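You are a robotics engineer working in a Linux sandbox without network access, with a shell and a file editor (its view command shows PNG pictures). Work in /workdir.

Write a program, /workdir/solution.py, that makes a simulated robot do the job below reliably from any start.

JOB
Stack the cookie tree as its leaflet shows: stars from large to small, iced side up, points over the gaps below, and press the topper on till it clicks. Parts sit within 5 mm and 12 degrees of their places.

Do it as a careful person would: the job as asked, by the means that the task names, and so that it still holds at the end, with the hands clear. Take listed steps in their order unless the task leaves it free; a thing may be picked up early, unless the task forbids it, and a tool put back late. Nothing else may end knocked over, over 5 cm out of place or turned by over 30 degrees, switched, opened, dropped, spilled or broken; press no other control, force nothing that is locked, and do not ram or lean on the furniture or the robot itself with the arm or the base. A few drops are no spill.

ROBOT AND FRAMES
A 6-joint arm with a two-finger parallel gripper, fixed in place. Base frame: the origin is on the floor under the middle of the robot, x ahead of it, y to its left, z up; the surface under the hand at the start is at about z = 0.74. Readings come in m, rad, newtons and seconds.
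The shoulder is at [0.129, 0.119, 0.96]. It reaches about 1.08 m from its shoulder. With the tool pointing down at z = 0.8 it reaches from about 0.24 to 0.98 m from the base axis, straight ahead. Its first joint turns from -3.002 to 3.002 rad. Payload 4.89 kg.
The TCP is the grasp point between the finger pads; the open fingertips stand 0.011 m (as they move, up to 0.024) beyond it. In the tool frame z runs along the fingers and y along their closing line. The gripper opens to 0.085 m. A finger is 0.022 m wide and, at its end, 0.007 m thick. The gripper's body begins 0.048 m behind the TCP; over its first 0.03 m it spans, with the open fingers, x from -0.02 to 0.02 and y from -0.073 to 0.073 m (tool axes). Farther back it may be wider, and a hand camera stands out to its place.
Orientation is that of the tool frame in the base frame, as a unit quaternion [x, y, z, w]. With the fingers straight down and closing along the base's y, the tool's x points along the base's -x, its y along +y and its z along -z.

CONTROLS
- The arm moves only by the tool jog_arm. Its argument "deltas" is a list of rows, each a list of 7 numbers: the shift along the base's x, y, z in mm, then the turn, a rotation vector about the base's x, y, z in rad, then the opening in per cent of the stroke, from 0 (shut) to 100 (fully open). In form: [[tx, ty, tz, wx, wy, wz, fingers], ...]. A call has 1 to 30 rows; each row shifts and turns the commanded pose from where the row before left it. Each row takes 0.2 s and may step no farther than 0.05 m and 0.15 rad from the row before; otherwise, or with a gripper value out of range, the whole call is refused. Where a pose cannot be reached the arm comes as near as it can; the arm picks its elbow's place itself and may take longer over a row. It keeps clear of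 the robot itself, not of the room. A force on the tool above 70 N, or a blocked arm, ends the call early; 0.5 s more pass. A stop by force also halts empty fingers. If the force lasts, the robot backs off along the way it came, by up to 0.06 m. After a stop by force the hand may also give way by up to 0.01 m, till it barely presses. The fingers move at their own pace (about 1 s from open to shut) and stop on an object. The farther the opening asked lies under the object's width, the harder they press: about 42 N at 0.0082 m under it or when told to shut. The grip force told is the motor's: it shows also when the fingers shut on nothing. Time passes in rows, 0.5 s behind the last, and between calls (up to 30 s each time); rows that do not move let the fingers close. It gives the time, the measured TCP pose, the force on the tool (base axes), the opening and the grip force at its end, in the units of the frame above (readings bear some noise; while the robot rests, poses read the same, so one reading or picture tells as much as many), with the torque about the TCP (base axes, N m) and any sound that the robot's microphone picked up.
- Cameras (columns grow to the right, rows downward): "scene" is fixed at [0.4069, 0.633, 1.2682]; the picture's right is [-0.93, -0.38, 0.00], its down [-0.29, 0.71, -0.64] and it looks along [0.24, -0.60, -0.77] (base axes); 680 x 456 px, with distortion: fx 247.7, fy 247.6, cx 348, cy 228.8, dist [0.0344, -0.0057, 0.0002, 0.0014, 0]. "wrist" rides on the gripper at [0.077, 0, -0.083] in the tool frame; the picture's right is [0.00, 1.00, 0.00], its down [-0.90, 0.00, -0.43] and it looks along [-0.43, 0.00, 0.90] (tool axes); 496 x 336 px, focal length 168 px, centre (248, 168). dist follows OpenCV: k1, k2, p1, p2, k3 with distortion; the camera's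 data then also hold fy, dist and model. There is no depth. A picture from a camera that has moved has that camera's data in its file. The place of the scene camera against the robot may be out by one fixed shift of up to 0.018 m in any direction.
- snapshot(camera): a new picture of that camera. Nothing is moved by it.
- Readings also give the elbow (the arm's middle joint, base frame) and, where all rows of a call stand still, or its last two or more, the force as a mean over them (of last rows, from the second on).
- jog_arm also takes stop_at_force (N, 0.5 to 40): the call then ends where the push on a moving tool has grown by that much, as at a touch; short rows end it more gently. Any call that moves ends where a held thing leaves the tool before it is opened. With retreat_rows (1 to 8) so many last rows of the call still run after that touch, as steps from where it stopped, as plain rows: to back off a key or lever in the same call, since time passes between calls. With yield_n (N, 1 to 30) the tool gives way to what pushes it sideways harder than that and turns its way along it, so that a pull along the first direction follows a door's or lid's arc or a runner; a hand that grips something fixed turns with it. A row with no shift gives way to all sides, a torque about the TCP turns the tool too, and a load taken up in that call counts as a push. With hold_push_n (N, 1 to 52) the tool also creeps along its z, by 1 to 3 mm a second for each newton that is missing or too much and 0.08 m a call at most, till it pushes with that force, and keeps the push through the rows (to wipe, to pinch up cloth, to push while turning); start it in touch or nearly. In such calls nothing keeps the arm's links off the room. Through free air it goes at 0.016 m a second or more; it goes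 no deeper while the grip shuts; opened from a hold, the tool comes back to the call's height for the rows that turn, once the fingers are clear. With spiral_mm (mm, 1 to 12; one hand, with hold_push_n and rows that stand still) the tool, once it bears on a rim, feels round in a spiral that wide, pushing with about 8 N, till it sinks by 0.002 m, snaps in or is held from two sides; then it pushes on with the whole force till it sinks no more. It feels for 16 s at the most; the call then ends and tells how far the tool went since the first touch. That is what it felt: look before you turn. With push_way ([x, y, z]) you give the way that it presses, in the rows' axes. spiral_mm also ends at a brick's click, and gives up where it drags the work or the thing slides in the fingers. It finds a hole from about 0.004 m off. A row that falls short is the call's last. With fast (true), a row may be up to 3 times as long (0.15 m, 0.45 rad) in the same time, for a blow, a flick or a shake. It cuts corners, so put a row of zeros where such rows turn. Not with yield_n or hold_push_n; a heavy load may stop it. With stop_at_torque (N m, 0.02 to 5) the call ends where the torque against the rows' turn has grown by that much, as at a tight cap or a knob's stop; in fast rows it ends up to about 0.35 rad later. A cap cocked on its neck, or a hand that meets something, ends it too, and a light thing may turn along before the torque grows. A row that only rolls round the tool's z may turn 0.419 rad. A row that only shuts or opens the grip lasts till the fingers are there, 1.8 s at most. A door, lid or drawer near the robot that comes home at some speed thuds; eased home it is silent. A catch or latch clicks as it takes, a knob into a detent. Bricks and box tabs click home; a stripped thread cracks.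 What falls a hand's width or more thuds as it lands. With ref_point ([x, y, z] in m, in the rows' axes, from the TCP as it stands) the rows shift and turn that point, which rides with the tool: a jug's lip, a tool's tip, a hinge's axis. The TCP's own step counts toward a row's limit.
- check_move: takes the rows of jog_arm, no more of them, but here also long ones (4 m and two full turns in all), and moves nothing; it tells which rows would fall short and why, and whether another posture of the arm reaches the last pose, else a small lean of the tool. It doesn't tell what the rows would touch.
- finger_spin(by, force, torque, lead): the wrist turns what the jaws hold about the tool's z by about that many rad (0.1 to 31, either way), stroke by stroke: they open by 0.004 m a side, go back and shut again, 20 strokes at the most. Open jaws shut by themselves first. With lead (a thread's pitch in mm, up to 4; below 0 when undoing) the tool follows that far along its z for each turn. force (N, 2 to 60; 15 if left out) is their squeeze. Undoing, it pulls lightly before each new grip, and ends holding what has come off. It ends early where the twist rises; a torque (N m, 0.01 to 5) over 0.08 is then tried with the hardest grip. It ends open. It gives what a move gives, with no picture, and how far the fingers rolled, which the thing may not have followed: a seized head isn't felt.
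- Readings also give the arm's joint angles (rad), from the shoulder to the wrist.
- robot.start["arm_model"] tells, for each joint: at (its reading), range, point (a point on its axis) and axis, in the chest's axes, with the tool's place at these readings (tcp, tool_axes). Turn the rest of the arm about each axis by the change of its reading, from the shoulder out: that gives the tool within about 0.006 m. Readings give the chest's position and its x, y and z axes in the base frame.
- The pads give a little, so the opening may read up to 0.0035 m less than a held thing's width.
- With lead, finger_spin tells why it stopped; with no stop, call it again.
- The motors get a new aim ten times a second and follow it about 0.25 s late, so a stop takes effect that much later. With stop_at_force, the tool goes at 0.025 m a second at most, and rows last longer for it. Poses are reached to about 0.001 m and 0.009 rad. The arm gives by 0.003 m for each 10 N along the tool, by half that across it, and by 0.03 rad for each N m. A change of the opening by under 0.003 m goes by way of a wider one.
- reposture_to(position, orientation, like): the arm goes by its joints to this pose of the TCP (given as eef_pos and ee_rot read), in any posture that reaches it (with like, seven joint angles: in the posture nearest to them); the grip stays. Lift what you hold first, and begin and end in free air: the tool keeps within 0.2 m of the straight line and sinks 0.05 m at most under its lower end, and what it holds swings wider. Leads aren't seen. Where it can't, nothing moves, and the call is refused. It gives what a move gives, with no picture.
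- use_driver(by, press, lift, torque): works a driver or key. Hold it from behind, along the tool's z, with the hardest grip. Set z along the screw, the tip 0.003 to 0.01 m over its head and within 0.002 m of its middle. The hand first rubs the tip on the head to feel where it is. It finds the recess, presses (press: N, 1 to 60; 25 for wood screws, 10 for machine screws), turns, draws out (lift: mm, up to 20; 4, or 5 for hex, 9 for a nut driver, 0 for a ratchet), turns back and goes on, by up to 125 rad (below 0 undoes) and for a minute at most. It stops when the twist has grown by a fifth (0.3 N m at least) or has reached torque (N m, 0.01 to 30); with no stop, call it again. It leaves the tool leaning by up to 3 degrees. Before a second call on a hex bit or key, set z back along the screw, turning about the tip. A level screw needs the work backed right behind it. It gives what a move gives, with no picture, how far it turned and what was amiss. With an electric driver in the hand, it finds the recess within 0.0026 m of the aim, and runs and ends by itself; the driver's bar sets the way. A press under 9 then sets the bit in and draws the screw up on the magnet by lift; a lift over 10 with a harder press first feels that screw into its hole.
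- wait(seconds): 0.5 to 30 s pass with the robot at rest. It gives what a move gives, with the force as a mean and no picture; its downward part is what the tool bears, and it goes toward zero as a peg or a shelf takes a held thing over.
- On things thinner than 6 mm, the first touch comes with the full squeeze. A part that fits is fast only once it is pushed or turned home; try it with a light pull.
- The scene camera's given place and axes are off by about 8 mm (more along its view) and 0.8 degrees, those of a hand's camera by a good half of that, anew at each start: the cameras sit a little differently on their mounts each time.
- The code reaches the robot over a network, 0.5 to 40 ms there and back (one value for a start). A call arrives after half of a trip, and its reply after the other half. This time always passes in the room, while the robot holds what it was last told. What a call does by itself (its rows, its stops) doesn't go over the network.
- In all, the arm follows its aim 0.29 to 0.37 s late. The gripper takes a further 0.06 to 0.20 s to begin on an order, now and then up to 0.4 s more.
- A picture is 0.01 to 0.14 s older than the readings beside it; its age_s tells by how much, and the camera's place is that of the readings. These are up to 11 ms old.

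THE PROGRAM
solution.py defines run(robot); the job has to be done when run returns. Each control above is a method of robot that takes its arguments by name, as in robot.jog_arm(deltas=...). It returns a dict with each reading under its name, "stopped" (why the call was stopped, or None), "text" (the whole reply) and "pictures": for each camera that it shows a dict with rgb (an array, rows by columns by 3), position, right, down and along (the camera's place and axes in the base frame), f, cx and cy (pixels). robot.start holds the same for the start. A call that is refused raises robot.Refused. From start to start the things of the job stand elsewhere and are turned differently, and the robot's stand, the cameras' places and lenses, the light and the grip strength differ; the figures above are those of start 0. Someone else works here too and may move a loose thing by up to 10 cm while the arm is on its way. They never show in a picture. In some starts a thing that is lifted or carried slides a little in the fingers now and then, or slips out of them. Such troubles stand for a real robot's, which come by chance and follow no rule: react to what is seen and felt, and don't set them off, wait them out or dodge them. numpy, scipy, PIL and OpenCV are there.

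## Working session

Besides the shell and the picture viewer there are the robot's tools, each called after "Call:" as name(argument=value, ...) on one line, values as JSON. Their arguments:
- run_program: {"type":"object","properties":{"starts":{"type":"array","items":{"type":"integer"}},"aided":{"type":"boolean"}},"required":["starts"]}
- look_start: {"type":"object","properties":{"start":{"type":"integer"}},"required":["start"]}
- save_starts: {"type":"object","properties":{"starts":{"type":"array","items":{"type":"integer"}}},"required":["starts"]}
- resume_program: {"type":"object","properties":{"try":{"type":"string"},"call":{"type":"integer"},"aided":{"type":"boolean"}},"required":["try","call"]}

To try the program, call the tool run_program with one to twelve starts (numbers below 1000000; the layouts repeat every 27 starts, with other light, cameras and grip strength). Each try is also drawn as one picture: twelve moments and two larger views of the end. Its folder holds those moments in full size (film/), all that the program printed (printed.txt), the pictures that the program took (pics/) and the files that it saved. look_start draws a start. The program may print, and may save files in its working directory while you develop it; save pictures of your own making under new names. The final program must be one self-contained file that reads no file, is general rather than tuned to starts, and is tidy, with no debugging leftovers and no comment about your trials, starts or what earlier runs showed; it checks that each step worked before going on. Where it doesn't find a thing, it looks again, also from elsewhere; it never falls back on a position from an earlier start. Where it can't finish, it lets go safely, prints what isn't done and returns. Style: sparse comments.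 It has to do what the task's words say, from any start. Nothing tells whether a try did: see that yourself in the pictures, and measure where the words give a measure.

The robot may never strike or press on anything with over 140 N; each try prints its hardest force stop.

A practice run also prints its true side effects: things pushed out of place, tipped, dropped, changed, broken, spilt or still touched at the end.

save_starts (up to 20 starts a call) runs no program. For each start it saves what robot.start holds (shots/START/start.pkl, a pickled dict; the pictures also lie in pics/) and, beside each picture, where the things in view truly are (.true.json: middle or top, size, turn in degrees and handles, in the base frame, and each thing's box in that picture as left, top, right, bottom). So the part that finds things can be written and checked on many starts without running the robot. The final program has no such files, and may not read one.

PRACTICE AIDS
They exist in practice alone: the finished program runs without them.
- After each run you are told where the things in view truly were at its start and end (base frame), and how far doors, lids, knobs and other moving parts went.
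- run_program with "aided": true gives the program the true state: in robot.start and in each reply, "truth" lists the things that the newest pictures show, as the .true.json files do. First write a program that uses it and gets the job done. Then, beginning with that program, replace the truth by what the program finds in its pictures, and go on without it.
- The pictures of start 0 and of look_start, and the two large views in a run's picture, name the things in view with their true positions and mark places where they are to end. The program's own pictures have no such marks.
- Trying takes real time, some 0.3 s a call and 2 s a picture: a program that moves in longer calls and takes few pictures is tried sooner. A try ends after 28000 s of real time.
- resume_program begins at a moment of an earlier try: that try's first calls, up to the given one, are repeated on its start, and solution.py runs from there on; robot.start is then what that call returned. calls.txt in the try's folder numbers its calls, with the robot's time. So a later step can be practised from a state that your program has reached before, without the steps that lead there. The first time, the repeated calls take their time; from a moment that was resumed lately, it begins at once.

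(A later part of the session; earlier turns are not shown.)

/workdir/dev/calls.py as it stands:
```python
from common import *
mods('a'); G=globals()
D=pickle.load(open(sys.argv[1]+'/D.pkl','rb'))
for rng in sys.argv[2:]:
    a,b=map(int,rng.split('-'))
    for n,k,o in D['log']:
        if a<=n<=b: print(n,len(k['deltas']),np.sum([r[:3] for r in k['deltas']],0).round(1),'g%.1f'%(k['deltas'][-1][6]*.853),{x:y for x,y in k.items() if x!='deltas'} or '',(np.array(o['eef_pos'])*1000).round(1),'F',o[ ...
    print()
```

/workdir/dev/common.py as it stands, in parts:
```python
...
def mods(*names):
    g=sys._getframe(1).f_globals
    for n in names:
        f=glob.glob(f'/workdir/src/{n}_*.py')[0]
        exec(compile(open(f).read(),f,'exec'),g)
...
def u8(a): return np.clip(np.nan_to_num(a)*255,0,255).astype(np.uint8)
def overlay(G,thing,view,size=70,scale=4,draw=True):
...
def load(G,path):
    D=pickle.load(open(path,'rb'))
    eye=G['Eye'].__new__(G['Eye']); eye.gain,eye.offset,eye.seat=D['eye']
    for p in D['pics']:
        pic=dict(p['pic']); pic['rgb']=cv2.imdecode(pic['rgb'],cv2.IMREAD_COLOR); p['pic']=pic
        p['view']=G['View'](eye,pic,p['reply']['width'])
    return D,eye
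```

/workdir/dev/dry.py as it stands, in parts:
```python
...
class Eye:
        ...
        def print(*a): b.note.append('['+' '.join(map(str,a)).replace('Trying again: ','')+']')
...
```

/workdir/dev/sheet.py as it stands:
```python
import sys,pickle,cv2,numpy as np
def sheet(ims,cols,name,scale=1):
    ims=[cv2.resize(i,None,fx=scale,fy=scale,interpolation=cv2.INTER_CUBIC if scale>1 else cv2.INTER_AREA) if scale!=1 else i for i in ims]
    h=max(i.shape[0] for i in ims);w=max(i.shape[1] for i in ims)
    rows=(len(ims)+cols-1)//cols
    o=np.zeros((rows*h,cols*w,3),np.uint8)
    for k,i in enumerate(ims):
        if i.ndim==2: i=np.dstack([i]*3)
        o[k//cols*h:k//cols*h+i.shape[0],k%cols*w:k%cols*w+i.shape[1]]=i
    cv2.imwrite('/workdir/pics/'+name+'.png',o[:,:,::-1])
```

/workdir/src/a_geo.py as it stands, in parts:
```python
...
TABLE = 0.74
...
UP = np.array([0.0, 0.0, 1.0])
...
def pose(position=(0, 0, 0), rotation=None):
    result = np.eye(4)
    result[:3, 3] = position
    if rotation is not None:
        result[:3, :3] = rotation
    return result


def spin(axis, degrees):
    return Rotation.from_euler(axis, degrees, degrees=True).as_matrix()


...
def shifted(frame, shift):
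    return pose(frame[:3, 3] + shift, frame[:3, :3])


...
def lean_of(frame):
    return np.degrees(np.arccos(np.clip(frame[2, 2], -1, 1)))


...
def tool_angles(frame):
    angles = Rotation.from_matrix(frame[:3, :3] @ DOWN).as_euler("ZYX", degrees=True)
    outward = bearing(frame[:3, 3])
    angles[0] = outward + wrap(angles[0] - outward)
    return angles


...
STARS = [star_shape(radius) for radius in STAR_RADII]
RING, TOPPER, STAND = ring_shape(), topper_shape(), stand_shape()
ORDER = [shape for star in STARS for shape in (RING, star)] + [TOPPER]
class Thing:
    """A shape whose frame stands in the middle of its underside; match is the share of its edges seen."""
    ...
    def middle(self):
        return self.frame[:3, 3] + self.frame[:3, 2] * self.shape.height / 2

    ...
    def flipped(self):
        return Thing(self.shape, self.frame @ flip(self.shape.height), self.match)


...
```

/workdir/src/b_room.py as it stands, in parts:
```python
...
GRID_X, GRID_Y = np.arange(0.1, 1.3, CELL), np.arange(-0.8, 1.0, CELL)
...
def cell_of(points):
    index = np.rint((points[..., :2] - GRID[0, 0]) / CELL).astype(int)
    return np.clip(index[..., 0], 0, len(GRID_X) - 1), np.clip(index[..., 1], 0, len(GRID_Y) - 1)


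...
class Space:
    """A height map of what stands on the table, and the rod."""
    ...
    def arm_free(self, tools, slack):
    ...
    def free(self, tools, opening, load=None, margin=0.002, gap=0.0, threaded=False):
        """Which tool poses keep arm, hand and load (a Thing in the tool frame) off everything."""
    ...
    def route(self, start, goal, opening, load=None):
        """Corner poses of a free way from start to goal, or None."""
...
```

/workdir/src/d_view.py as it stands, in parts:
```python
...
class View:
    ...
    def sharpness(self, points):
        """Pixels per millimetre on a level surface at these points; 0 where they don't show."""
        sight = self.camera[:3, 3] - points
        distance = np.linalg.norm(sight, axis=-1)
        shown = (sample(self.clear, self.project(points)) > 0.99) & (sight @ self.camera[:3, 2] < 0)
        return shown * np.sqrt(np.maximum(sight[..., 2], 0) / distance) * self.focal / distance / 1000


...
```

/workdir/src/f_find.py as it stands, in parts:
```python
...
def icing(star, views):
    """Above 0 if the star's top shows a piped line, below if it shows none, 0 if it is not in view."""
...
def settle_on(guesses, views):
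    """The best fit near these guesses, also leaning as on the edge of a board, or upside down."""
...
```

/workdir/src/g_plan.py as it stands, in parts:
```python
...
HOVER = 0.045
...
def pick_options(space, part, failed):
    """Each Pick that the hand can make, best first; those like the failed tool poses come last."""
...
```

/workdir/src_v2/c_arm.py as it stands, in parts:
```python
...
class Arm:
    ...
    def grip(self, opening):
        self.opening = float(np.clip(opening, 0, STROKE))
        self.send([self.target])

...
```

View /workdir/runs/020_start4/film.png

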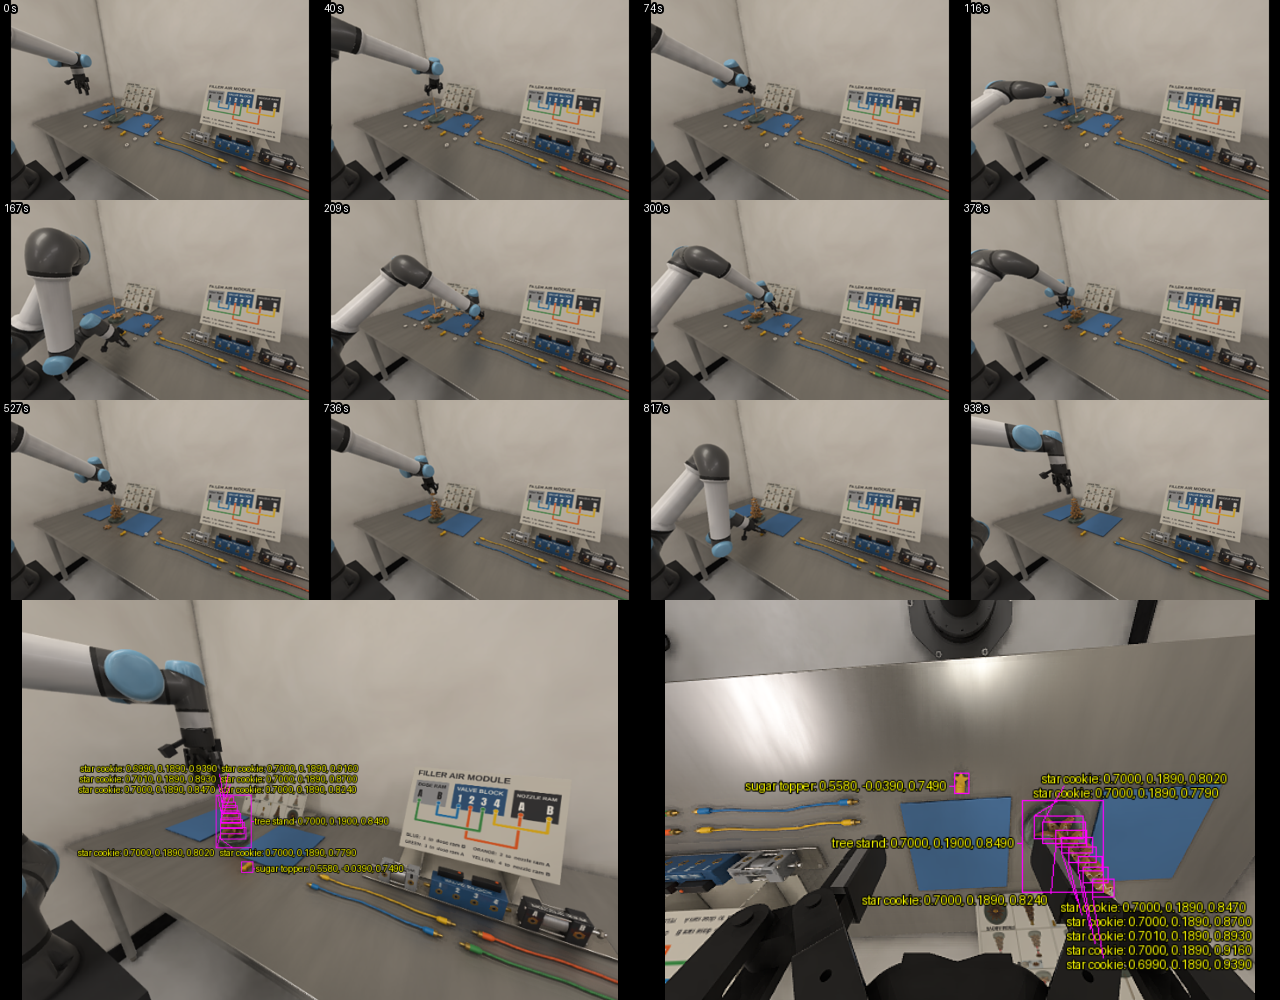

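```bash
cd /workdir && python dev/calls.py runs/020_start4 444-450 456-466 498-505 | cut -c1-200; cat > dev/t30.py <<'EOF'
from common import *
mods('a','b','c','d','e','f','g','h'); G=globals()
D,eye=load(G,'/workdir/runs/020_start4/D.pkl')
ps=[p for p in D['pics'] if p['n']>416]
print([(p['n'],p['stage'][-1:]) for p in ps])
st=D['states']
print(st.keys())
k=max(k for k in st if st[k]['parts'])
t=Thing(TOPPER,st[k]['parts'][0][1]); print(t.frame)
ims=[]
for p in ps:
    v=p['view']
    if v.sharpness(t.middle[None])[0]>0.9:
        ims.append(overlay(G,t,v,size=110,scale=3,draw=False)); ims.append(overlay(G,t,v,size=110,scale=3))
sheet(ims[:12],4,'/workdir/pics/s6.png') if 0 else None
rows=[np.hstack(ims[i:i+4]) for i in range(0,min(len(ims)//4*4,12),4)]
cv2.imwrite('/workdir/pics/s6.png',np.vstack(rows)[...,::-1])
S=D['surface']; 
j=cell_of(t.middle)[1]; col=S[:,j]; print('board starts at x',GRID_X[np.argmax(col>TABLE+.001)])
print([x for x in ps[-1]['truth']] if ps[-1]['truth'] else None)
EOF
python dev/t30.py | cut -c1-1500
```

```text
444 1 [0. 0. 0.] g34.4  [552.5 -36.6 811.1] F [-0.9, 0.1, -0.3] T [0.0, -0.01, -0.01] w34.9 ff 0.1 
445 7 [1.2 1.7 2.4] g34.4  [553.5 -35.6 813.7] F [0.0, 0.6, -0.6] T [-0.02, 0.02, -0.03] w34.9 ff 0.1 
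446 5 [  0.   0. -41.] g34.4 {'stop_at_force': 6} [553.4 -35.  772.5] F [-0.6, -0.1, 0.5] T [0.0, -0.03, -0.01] w34.9 ff 0.1 
447 3 [ 0.  0. -4.] g34.4 {'stop_at_force': 6} [553.3 -35.3 769. ] F [-0.6, 0.5, -0.9] T [-0.03, -0.01, -0.02] w34.9 ff 0.1 
448 1 [0. 0. 0.] g11.4  [553.3 -35.2 769. ] F [0.2, 0.8, 0.8] T [-0.01, 0.04, 0.0] w28.7 ff 34.0 
449 1 [0. 0. 0.] g34.4  [553.3 -35.3 769. ] F [0.8, 0.2, 0.2] T [0.03, -0.03, 0.0] w34.7 ff 0.1 
450 4 [ 0.  0. 45.] g34.4  [553.6 -35.5 814.3] F [-0.2, 0.1, -0.8] T [-0.01, 0.01, 0.03] w34.7 ff 0.0 

456 1 [0. 0. 0.] g34.4  [554.5 -34.4 813.7] F [-0.1, 0.0, -0.4] T [-0.01, -0.02, -0.02] w35.0 ff 0.2 
457 4 [-0.8 -1.3  0.1] g34.4  [553.2 -35.5 813.1] F [0.4, 0.7, 0.6] T [-0.01, 0.02, 0.0] w35.0 ff 0.0 
458 5 [  0.   0. -41.] g34.4 {'stop_at_force': 6} [552.7 -34.6 773.1] F [-0.1, -0.1, 1.6] T [-0.01, 0.04, -0.01] w35.0 ff 0.0 
459 1 [ 0.7 -0.8 -0.2] g34.4  [553.1 -35.6 772.8] F [-1.0, 0.3, -0.4] T [0.01, 0.0, -0.02] w35.0 ff 0.0 
460 1 [ 0.4 -0.1 -0. ] g34.4  [553.6 -36.4 772. ] F [0.0, 0.4, -1.1] T [0.0, 0.01, 0.03] w35.0 ff 0.1 
461 1 [0.1 0.5 0.5] g34.4  [554.1 -35.1 772.9] F [-0.5, -0.1, -0.3] T [0.01, -0.02, -0.01] w35.0 ff 0.1 
462 1 [-0.3 -0.4 -0.1] g34.4  [554.5 -36.1 772.8] F [-1.0, -0.9, -0.3] T [-0.03, 0.0, -0.01] w35.0 ff 0.2 
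463 3 [ 0.  0. -4.] g34.4 {'stop_at_force': 6} [554.6 -35.9 768.8] F [-0.3, -0.7, -0.6] T [0.01, 0.0, -0.01] w35.0 ff 0.1 
464 1 [0. 0. 0.] g11.4  [554.5 -35.9 768.8] F [0.2, 0.2, 0.6] T [-0.02, -0.02, -0.01] w28.0 ff 33.6 
465 1 [0. 0. 0.] g34.4  [554.5 -35.9 768.8] F [0.2, -0.2, -0.4] T [0.0, -0.01, -0.01] w34.6 ff 0.1 
466 4 [-1.   0.8 44.8] g34.4  [552.9 -34.6 813.1] F [0.6, -0.1, 0.7] T [0.0, -0.02, 0.02] w34.6 ff 0.0 

498 1 [0. 0. 0.] g34.4  [553.  -37.2 812.2] F [0.7, -0.8, -0.2] T [0.0, 0.0, 0.01] w34.7 ff 0.2 
499 6 [0.8 1.3 1.4] g34.4  [552.9 -36.  812.9] F [0.8, 0.0, -0.4] T [-0.02, 0.0, -0.02] w34.7 ff 0.0 
500 5 [  0.   0. -41.] g34.4 {'stop_at_force': 6} [553.3 -36.1 771.9] F [0.1, -0.8, 0.6] T [-0.02, 0.0, 0.05] w34.7 ff 0.1 
501 1 [0.4 0.1 0.5] g34.4  [554.2 -35.7 772.9] F [-0.2, 1.1, -0.5] T [-0.02, -0.03, 0.01] w34.7 ff 0.0 
502 3 [ 0.  0. -4.] g34.4 {'stop_at_force': 6} [554.3 -35.8 769. ] F [0.0, 0.1, 0.5] T [0.0, 0.0, -0.02] w34.7 ff 0.0 
503 1 [0. 0. 0.] g11.4  [554.3 -35.8 768.9] F [0.4, 1.0, 0.0] T [0.04, -0.01, 0.01] w28.4 ff 34.2 
504 1 [0. 0. 0.] g34.4  [554.3 -35.8 768.9] F [-0.2, 0.1, 0.1] T [-0.01, 0.01, 0.01] w34.4 ff 0.1 
505 4 [-0.4 -0.1 44.5] g34.4  [553.8 -36.  812.8] F [-0.1, 0.5, -0.4] T [0.02, 0.01, 0.01] w34.7 ff 0.0 

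[(419, ['fetch']), (421, ['fetch']), (423, ['survey']), (425, ['survey']), (427, ['survey']), (429, ['survey']), (431, ['survey']), (433, ['survey']), (435, ['survey']), (438, ['fetch']), (440, ['fetch']), (443, ['fetch']), (453, ['fetch']), (455, ['fetch']), (469, ['fetch']), (471, ['fetch']), (473, ['survey']), (475, ['survey']), (477, ['survey']), (479, ['survey']), (481, ['survey']), (483, ['survey']), (485, ['survey']), (487, ['fetch']), (489, ['fetch']), (491, ['fetch']), (493, ['fetch']), (495, ['fetch']), (497, ['fetch']), (508, ['fetch']), (510, ['fetch'])]
dict_keys([0, 51, 76, 102, 131, 153, 177, 199, 225, 246, 270, 294, 320, 342, 365, 389, 416, 421, 449, 465, 471, 487, 489, 491, 493, 504])
[[ 0.1674 -0.1563 -0.9734  0.5792]
 [-0.1568 -0.979   0.1303 -0.0418]
 [-0.9733  0.1308 -0.1884  0.7546]
 [ 0.      0.      0.      1.    ]]
board starts at x 0.6040000000000004
[{'name': 'tree stand', 'centre': [0.7, 0.19, 0.849], 'size': [0.15, 0.15, 0.219], 'yaw': -90.0, 'tilt': 0, 'foot_top_z': [0.74, 0.959]}, {'name': 'fondant ring', 'centre': [0.701, 0.19, 0.767], 'size': [0.024, 0.024, 0.011], 'yaw': -72.0, 'tilt': 0, 'foot_top_z': [0.762, 0.773]}, {'name': 'star cookie', 'centre': [0.7, 0.189, 0.779], 'size': [0.114, 0.101, 0.012], 'yaw': 91.0, 'tilt': 0, 'foot_top_z': [0.773, 0.785]}, {'name': 'fondant ring', 'centre': [0.7, 0.189, 0.859], 'size': [0.024, 0.024, 0.011], 'yaw': 50.0, 'tilt': 0, 'foot_top_z': [0.853, 0.864]}, {'name': 'star cookie', 'centre': [0.7, 0.189, 0.802], 'size': [0.104, 0.092, 0.012], 'yaw': -119.0, 'tilt': 0, 'foot_top_z': [0.796, 0.808]}, {'name': 'fondant ring', 'centre': [0.699, 0.189, 0.813], 'size': [0.024, 0.024, 0.011], 'yaw': -179.0, 'tilt': 0, 'foot_top_z': [0.807, 0.818]}, {'name': 'star cookie', 'centre': [0.7, 0.189, 0.824], 'size':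 [0.094, 0.083, 0.012], 'yaw': 30.0, 'tilt': 0, 'foot_top_z': [0.818, 0.83]}, {'name': 'fondant ring', 'centre': [0.701, 0.189, 0.836], 'size': [0.024, 0.024, 0.011], 'yaw': -52.0, 'tilt': 0, 'foot_top_z': [0.83, 0.841]}, {'name': 'star cookie', 'centre': [0.7, 0.189, 0.847], 'size': [0.084, 0.075, 0.012], 'yaw': -60.0, 'tilt': 0, 'foot_top_z': [0.841, 0.853]}, {'name': 'fondant ring', 'centre': [0.7, 0.189, 0.881], 'size': [0.024, 0.024, 0.011], 'yaw': 154.0, 'tilt': 0, 'foot_top_z': [0.876, 0.887]}, {'name': 'star cookie', 'centre': [0.7, 0.189, 0.87], 'size': [0.074, 0.066, 
```

View /workdir/pics/s6.png

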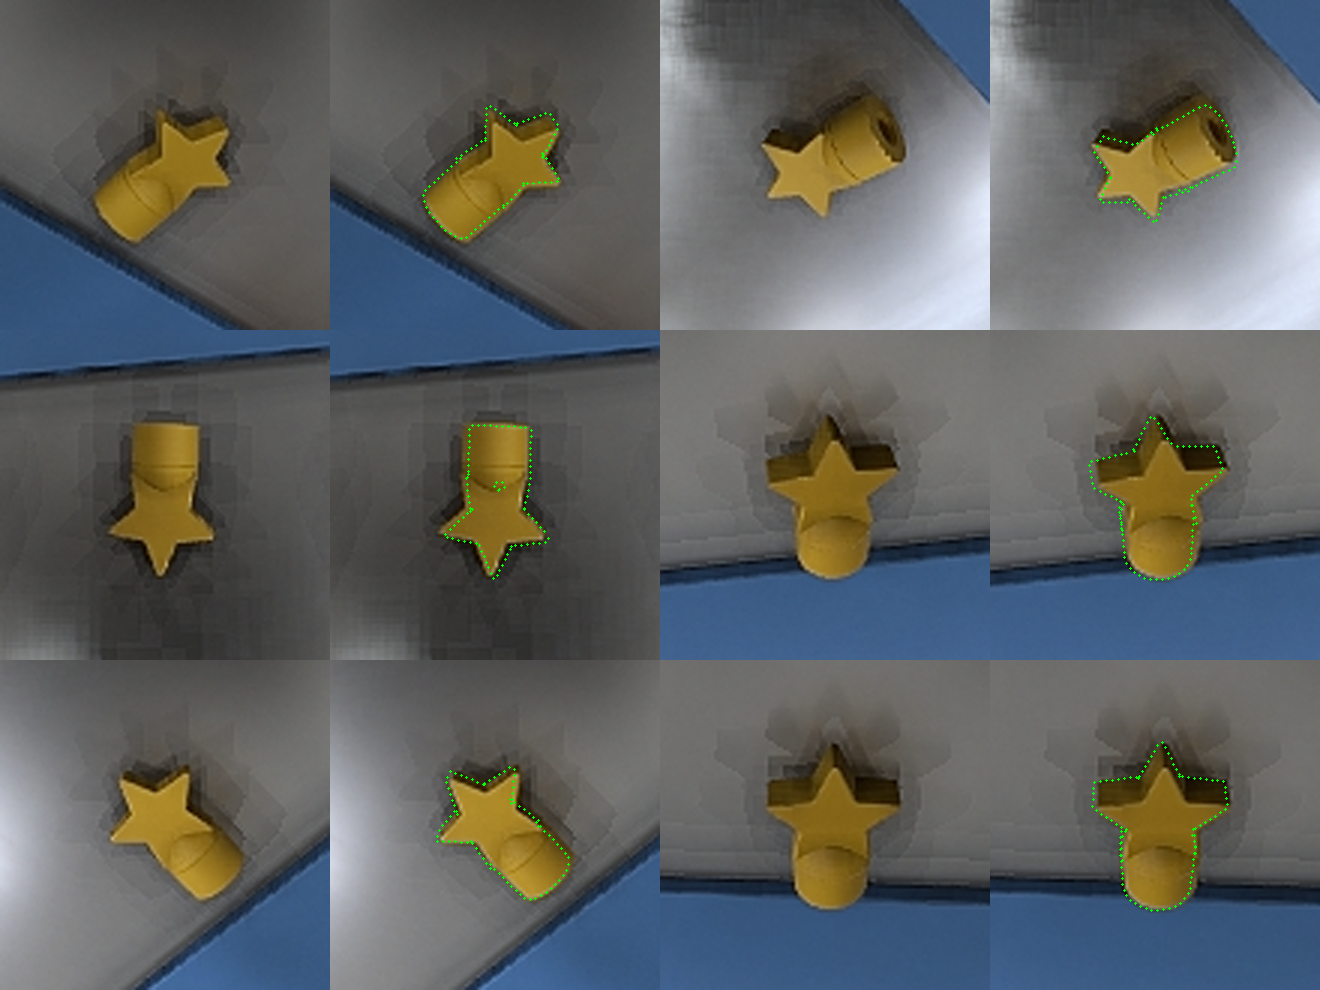

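```bash
cd /workdir && grep -n -i -A8 "ADD 16" runs/019_start23/log.txt | cut -c1-200 | head -30; cat > dev/t31.py <<'EOF'
from common import *
mods('a','b','c','d','e','f','g','h'); G=globals()
D,eye=load(G,'/workdir/runs/020_start4/D.pkl')
st=D['states'][489]
T=lambda p:Thing(ORDER[p[0]],p[1])
part=T(st['parts'][0]); tree=[T(p) for p in st['tree']]; stand=Thing(STAND,st['stand'])
sp=Space(D['ground'],tree,stand); full=Space(D['ground'],tree+[part],stand)
picks=pick_options(sp,part,[])
for p in picks[:6]:
    h=shifted(p.tool,HOVER*UP)
    print('%.2f'%p.cost,p.grip.style,tool_angles(p.tool).round(),full.free(h,p.opening,None,.004,.001),full.free(h,p.opening,None,.01,.01),[full.arm_free(shifted(h,d*UP)[None],.01)[0] for d in (0,.04,.1,.2)],full.route(st['target'],h,p.opening) is not None)
print(tool_angles(st['target']),st['target'][:3,3])
pk=pickle.load(open('/workdir/shots/0/start.pkl','rb')); print([j['range'] for j in pk['arm_model']['joints']] if 'joints' in pk['arm_model'] else pk['arm_model'])
EOF
python dev/t31.py | cut -c1-600
```

```text
160:[614 1108s] ADD 16 topper
161-[623 1125s]   take topper(0.831,0.135,0.7504 l81)
162-[630 1133s]   fetched False style 52 20 1 ang [88. 29.  3.] w 0.0223 off [0.2 0.  0.7]
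163-[635 1146s]   let go at topper(0.639,0.048,0.7473 l0) F [0.0, -0.2, -1.0] ang [ -0. -52.  -0.]
164-[637 1149s]   aside topper(0.638,0.048,0.7480 l0)
165:[637 1149s] ADD 16 topper
166-[644 1161s]   take topper(0.636,0.048,0.7517 l1)
167-[648 1167s]   fetched True style 0 9 19 ang [20.  1. -0.] w 0.0101 off [0.2 0.  0. ]
168-[650 1173s]   stand 1 q0.73 [0.4 0.6]
169-[652 1177s]   stand 2 q0.67 [0.5 0.5]
170-[654 1181s]   load q0.65 up -4.6 hinge 0.0 yaw 0.0
171-   [660] ['stopped in row 8: touch'] F[-0.9, -0.4, 0.2] w0.0101 z1.0096
172-   [661] ['stopped in row 5: touch'] F[-0.1, -1.9, 1.0] w0.0101 z1.0085
173-   [662] ['heard: snap', 'stopped in row 13: touch'] F[-0.8, -1.8, -0.3] w0.0101 z0.9989
3.85 (-52, 0.0204, np.float64(0.001)) [ -4. -44.  -0.] [ True] [ True] [np.True_, np.True_, np.True_, np.True_] True
4.05 (-60, 0.0204, np.float64(0.001)) [ -4. -36.  -0.] [ True] [ True] [np.True_, np.True_, np.True_, np.True_] True
5.32 (52, 0.0204, np.float64(0.001)) [176.  44.   0.] [ True] [ True] [np.True_, np.True_, np.True_, np.True_] False
[127.6333 -15.       0.    ] [ 0.5567 -0.0372  0.8242]
{'at': [-0.52465, -0.25482, 0.0, 2.09631, 1.84167, 1.5708, -0.52447], 'range': [[-2.96706, 2.96706], [-1.65806, 1.95477], [0.0, 0.0], [0.03491, 2.86234], [-1.15192, 4.76475], [-2.96706, 2.96706], [-3.05433, 3.05433]], 'point': [[0.06, 0.0, 0.0], [0.1291, 0.1194, 0.0], [0.1291, 0.1194, 0.0], [-0.0292, 0.0597, 0.4113], [0.2977, -0.1295, 0.3064], [0.3613, -0.0196, 0.3064], [0.4479, -0.0696, 0.2064]], 'axis': [[0.0, 0.0, 1.0], [0.5009, 0.8655, 0.0], [0.0, 0.0, 0.0], [0.5009, 0.8655, 0.0], [-0.5009, -0.8655, 0.0], [-0.8655, 0.5009, 0.0], [0.0, 0.0, -1.0]], 'slides': [False, False, False, False, Fal
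```

```bash
cd /workdir && for s in 9 0 16; do echo == $s; grep -n -B6 -A7 "^Trying" runs/020_start$s/log.txt | cut -c1-190 | grep -v "^--" | head -90; done
```

```text
== 9
1-[24 38s] survey 17 r(0.596,0.308,0.7489 l1 q0.88) r(0.653,0.318,0.7492 l2 q0.87) r(0.687,-0.064,0.7493 l2 q0.85) r(0.778,-0.279,0.7465 l26 q0.84) r(0.405,0.230,0.7408 l0 q0.83) r(0.714,-0.
2-[24 38s] ADD 0 ring
3:Trying again: the ring is not where it was.
4-[29 60s] ADD 0 ring
5-[35 74s]   take r(0.734,-0.145,0.7489 l1 q0.87)
6-[40 82s]   fetched True style 34 24 1 ang [ -7. -34.  -0.] w 0.0235 off [0.1 0.  0.2]
7-[42 86s]   stand 1 q0.57 [-0.2  0.1]
8-[44 89s]   stand 2 q0.54 [-0.3  0.2]
9-[46 93s]   load q0.61 up -0.3 hinge -0.0 yaw 0.0
10-   [51] ['stopped in row 4: touch'] F[-0.3, 0.0, 0.2] w0.0235 z0.7909
103-[313 591s]   let go at 64s(0.650,0.090,0.8878 l1 q0.00) F [0.4, 0.4, 2.6] ang [  3. -24.   0.]
104-[316 594s]   inspect True 1 64s(0.650,0.089,0.8873 l0 q0.56) q0.56 dyaw -3.7 dz 0.3
105-[316 594s] ADD 12 ring
106-[323 608s]   take r(0.714,-0.279,0.7472 l31 q0.90)
107-[328 616s]   fetched True style 20 24 1 ang [-52.   5.  19.] w 0.0221 off [0.  0.  0.7]
108-   [329] ['stopped in row 11: the held thing left the tool'] F[-0.4, 0.8, 0.7] w0.0148 z0.8909
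109:Trying again: stopped in row 11: the held thing left the tool.
110-[337 632s]   stand 2 q0.59 [ 1.8 -0. ]
111-[337 632s]   inspect False 2 r(0.650,0.090,0.8991 l0 q0.26) q0.26 dyaw -0.7 dz 0.1
112-[351 653s] survey 5 r(0.778,-0.280,0.7445 l21 q0.76) r(0.711,-0.145,0.7513 l8 q0.49) topper(0.805,0.100,0.7406 l1 q0.68) 54s(0.686,0.459,0.7473 l17 q0.67) 44s(0.546,-0.339,0.7402 l1 q0.5
113-[351 653s] ADD 12 ring
114:Trying again: the ring is not where it was.
115-[355 666s] ADD 12 ring
116-[361 678s]   take r(0.778,-0.279,0.7462 l28 q0.89)
117-[369 688s]   fetched True style 20 24 1 ang [-48.   1.  19.] w 0.0240 off [-0.1  0.   0.7]
118-[371 693s]   stand 1 q0.63 [ 0.2 -0.1]
119-[373 696s]   stand 2 q0.58 [-0.  -0.2]
120-[375 699s]   load q0.60 up 0.7 hinge -0.0 yaw -0.0
121-[382 712s]   let go at r(0.651,0.091,0.9001 l0 q0.00) F [0.3, 1.1, 1.6] ang [ 15. -20.  -0.]
143-[451 834s]   let go at r(0.651,0.090,0.9233 l0 q0.00) F [0.3, 1.0, 2.5] ang [ 15. -20.  -0.]
144-[454 837s]   inspect True 1 r(0.651,0.090,0.9228 l0 q0.67) q0.67 dyaw 3.8 dz 0.8
145-[454 837s] ADD 15 44 mm star
146-[461 850s]   take 44s(0.547,-0.339,0.7406 l1 q0.56)
147-[469 861s]   fetched True style 20 44 1 ang [-23. -20.  -1.] w 0.0437 off [-0.2  0.   0.7]
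148-   [470] ['stopped in row 12: the held thing left the tool'] F[-1.3, 0.6, 0.4] w0.0376 z0.9639
149:Trying again: stopped in row 12: the held thing left the tool.
150-[478 876s]   stand 2 q0.39 [ 1.2 -1.2]
151:Trying again: the stand is not where it was.
152-[484 886s]   stand 2 q0.63 [0.7 0.1]
153-[484 886s]   inspect False 2 44s(0.651,0.089,0.9336 l1 q0.13) q0.13 dyaw -16.8 dz 0.6
154-[498 907s] survey 2 44s(0.588,-0.168,0.7493 l0 q0.74) topper(0.805,0.100,0.7406 l1 q0.70) seat [-2.6  3.4  1.4  1.5 -6.1  1.8]
155-[498 907s] ADD 15 44 mm star
156-[504 922s]   take 44s(0.588,-0.169,0.7489 l0 q0.81)
157-[508 929s]   fetched True style 20 44 1 ang [ -3. -20.  -0.] w 0.0437 off [-0.5  0.   0.7]
158-[510 933s]   stand 1 q0.63 [0.2 0.2]
== 0
37-[146 285s]   let go at r(0.688,0.242,0.8078 l0 q0.00) F [1.0, 0.3, 2.5] ang [ 15. -34.   0.]
38-[149 288s]   inspect True 1 r(0.688,0.242,0.8072 l0 q0.71) q0.71 dyaw -3.7 dz 0.2
39-[149 288s] ADD 5 94 mm star
40-[156 302s]   take 94s(0.892,0.107,0.7466 l8 q0.75)
41-[160 309s]   fetched True style 20 51 1 ang [ 15. -18.  -8.] w 0.0505 off [-0.2  0.  -0.4]
42-   [161] ['heard: thud', 'stopped in row 13: the held thing left the tool'] F[-1.5, -0.1, 0.7] w0.0419 z1.0173
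43:Trying again: stopped in row 13: the held thing left the tool.
44-[169 324s]   stand 2 q0.20 [ 0.4 -0.3]
45:Trying again: the stand is not where it was.
46-[175 334s]   stand 2 q0.61 [0.8 0.6]
47-[175 334s]   inspect False 2 94s(0.688,0.242,0.8182 l1 q0.15) q0.15 dyaw -1.1 dz 0.2
48-[189 358s] survey 11 r(0.664,0.618,0.7483 l1 q0.89) r(0.538,0.403,0.7402 l1 q0.86) r(0.767,-0.046,0.7483 l2 q0.85) r(0.612,-0.050,0.7399 l1 q0.83) 84s(0.883,0.412,0.7489 l1 q0.79) topper(
49-[189 358s] ADD 5 94 mm star
50-[203 388s] survey 12 94s(0.806,0.239,0.7477 l9 q0.55) r(0.664,0.618,0.7483 l1 q0.87) r(0.612,-0.050,0.7402 l0 q0.86) r(0.767,-0.046,0.7486 l3 q0.86) r(0.538,0.403,0.7403 l2 q0.86) 84s(0.8
51-[209 408s]   take 94s(0.807,0.239,0.7487 l10 q0.49)
52-[213 414s]   fetched True style 20 51 1 ang [120. -10.   0.] w 0.0508 off [-0.3  0.   0.5]
== 16
1-[24 40s] survey 17 r(0.623,0.395,0.7486 l2 q0.88) r(0.513,0.269,0.7483 l3 q0.88) r(0.688,0.109,0.7408 l2 q0.86) r(0.567,-0.343,0.7412 l1 q0.85) r(0.603,-0.177,0.7492 l2 q0.84) r(0.674,0.29
2-[24 40s] ADD 0 ring
3:Trying again: the ring is not where it was.
4-[28 58s] ADD 0 ring
5-[34 72s]   take r(0.511,-0.342,0.7409 l1 q0.82)
6-[39 80s]   fetched True style 34 24 1 ang [-31. -34.   0.] w 0.0239 off [-0.4  0.   0.2]
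7-[41 84s]   stand 1 q0.61 [-0.5 -0.2]
8-[43 88s]   stand 2 q0.58 [-0.2  0. ]
9-[45 91s]   load q0.72 up -0.0 hinge -0.0 yaw 0.0
10-   [54] ['stopped in row 3: touch'] F[-0.2, 0.4, 0.4] w0.0239 z0.7903
```

```bash
cd /workdir && cat > dev/t32.py <<'EOF'
from common import *
mods('a','b','c','d','e','f','g','h'); G=globals()
ims=[]
for run,ns in (('020_start0',(161,176)),('020_start9',(470,485))):
    D,eye=load(G,f'/workdir/runs/{run}/D.pkl')
    for p in D['pics']:
        if ns[0]<=p['n']<=ns[1]:
            tr=[t for t in p['truth'] if t['name']=='tree stand']
            print(run,p['n'],p['stage'],p['stand'][:2,3],tr and tr[0]['centre'])
            if len(ims)%3<3 and p['n']<ns[0]+9: ims.append(u8(p['view'].rgb))
rows=[np.hstack(ims[i:i+3]) for i in range(0,len(ims)//3*3,3)]
cv2.imwrite('/workdir/pics/s6.png',np.vstack(rows)[...,::-1])
D,eye=load(G,f'/workdir/runs/020_start9/D.pkl')
for p in D['pics']:
    if 330<=p['n']<=356: print(p['n'],[(t['centre'],t['tilt']) for t in p['truth'] if 'ring' in t['name'] and t['centre'][2]<.76])
EOF
python dev/t32.py | cut -c1-200; sed -n '112,145p' runs/020_start9/log.txt | grep -E "survey|take|Try" | cut -c1-220
```

```text
020_start0 165 ['take_stock', 'take_stock'] [0.6877 0.2414] [0.688, 0.242, 0.849]
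020_start0 167 ['take_stock', 'take_stock'] [0.6817 0.2392] [0.688, 0.242, 0.849]
020_start0 169 ['take_stock', 'take_stock'] [0.6817 0.2392] [0.688, 0.242, 0.849]
020_start0 171 ['take_stock', 'take_stock'] [0.6817 0.2392] [0.688, 0.242, 0.849]
020_start0 173 ['take_stock', 'take_stock'] [0.6876 0.2416] [0.688, 0.242, 0.849]
020_start0 175 ['take_stock', 'take_stock'] [0.6876 0.2416] [0.688, 0.242, 0.849]
020_start9 474 ['take_stock', 'take_stock'] [0.6504 0.0902] [0.65, 0.09, 0.849]
020_start9 476 ['take_stock', 'take_stock'] [0.6459 0.0915] [0.65, 0.09, 0.849]
020_start9 478 ['take_stock', 'take_stock'] [0.6459 0.0915] [0.65, 0.09, 0.849]
020_start9 480 ['take_stock', 'take_stock'] [0.6459 0.0915] [0.65, 0.09, 0.849]
020_start9 482 ['take_stock', 'take_stock'] [0.65   0.0901] [0.65, 0.09, 0.849]
020_start9 484 ['take_stock', 'take_stock'] [0.65   0.0901] [0.65, 0.09, 0.849]
333 [([0.778, -0.281, 0.751], 28), ([0.709, -0.144, 0.759], 90)]
335 [([0.778, -0.281, 0.751], 28), ([0.709, -0.144, 0.759], 90)]
337 [([0.778, -0.281, 0.751], 28), ([0.709, -0.144, 0.759], 90)]
339 [([0.778, -0.281, 0.751], 28), ([0.709, -0.144, 0.759], 90)]
341 [([0.778, -0.281, 0.751], 28), ([0.709, -0.144, 0.759], 90)]
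343 [([0.778, -0.281, 0.751], 28), ([0.709, -0.144, 0.759], 90)]
345 [([0.778, -0.281, 0.751], 28), ([0.709, -0.144, 0.759], 90)]
347 [([0.778, -0.281, 0.751], 28), ([0.709, -0.144, 0.759], 90)]
349 [([0.778, -0.281, 0.751], 28), ([0.709, -0.144, 0.759], 90)]
351 [([0.778, -0.281, 0.751], 28), ([0.709, -0.144, 0.759], 90)]
353 [([0.778, -0.281, 0.751], 28), ([0.709, -0.144, 0.759], 90)]
355 [([0.778, -0.281, 0.751], 28), ([0.709, -0.144, 0.759], 90)]
[351 653s] survey 5 r(0.778,-0.280,0.7445 l21 q0.76) r(0.711,-0.145,0.7513 l8 q0.49) topper(0.805,0.100,0.7406 l1 q0.68) 54s(0.686,0.459,0.7473 l17 q0.67) 44s(0.546,-0.339,0.7402 l1 q0.57) seat [-2.6  3.4  1.4  1.5 -6.1 
Trying again: the ring is not where it was.
[361 678s]   take r(0.778,-0.279,0.7462 l28 q0.89)
[394 732s]   take 54s(0.686,0.460,0.7478 l16 q0.70)
[420 775s]   take r(0.706,-0.140,0.7594 l90 q0.79)
[437 808s]   take r(0.624,-0.136,0.7488 l1 q0.89)
```

View /workdir/pics/s6.png

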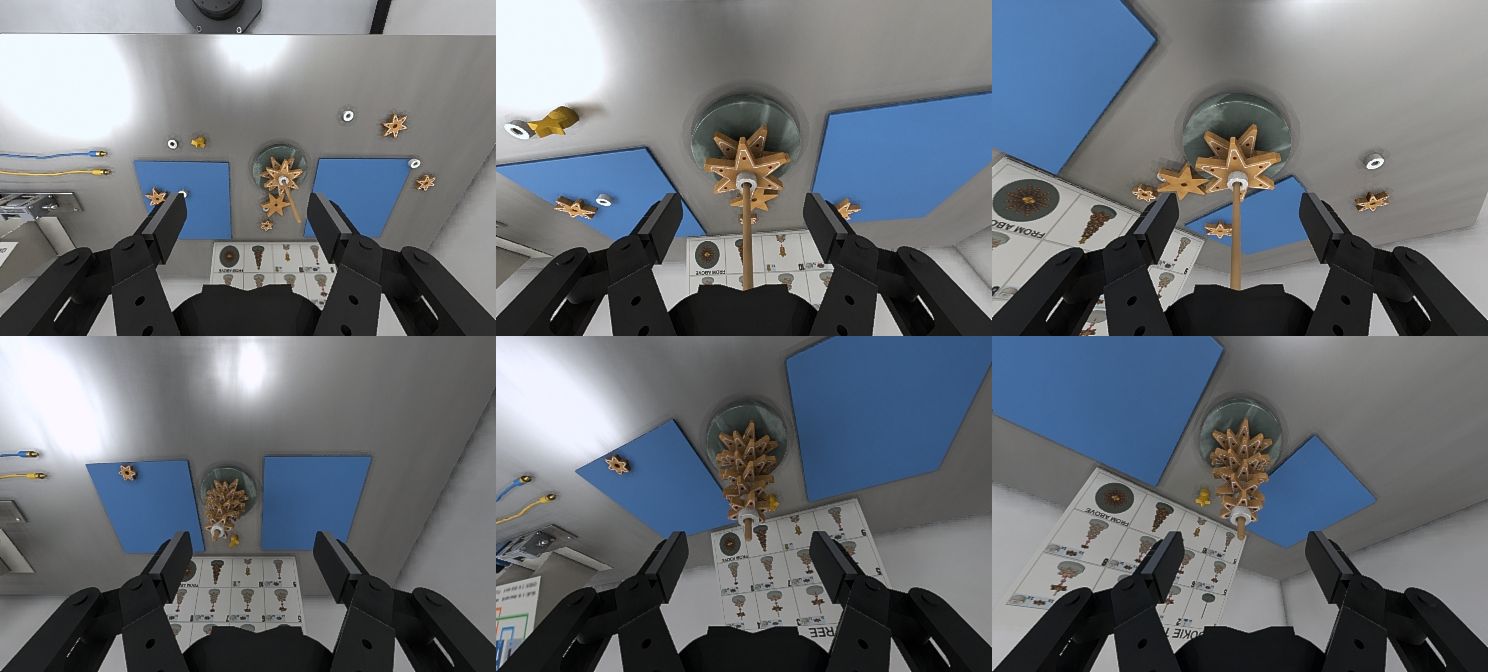

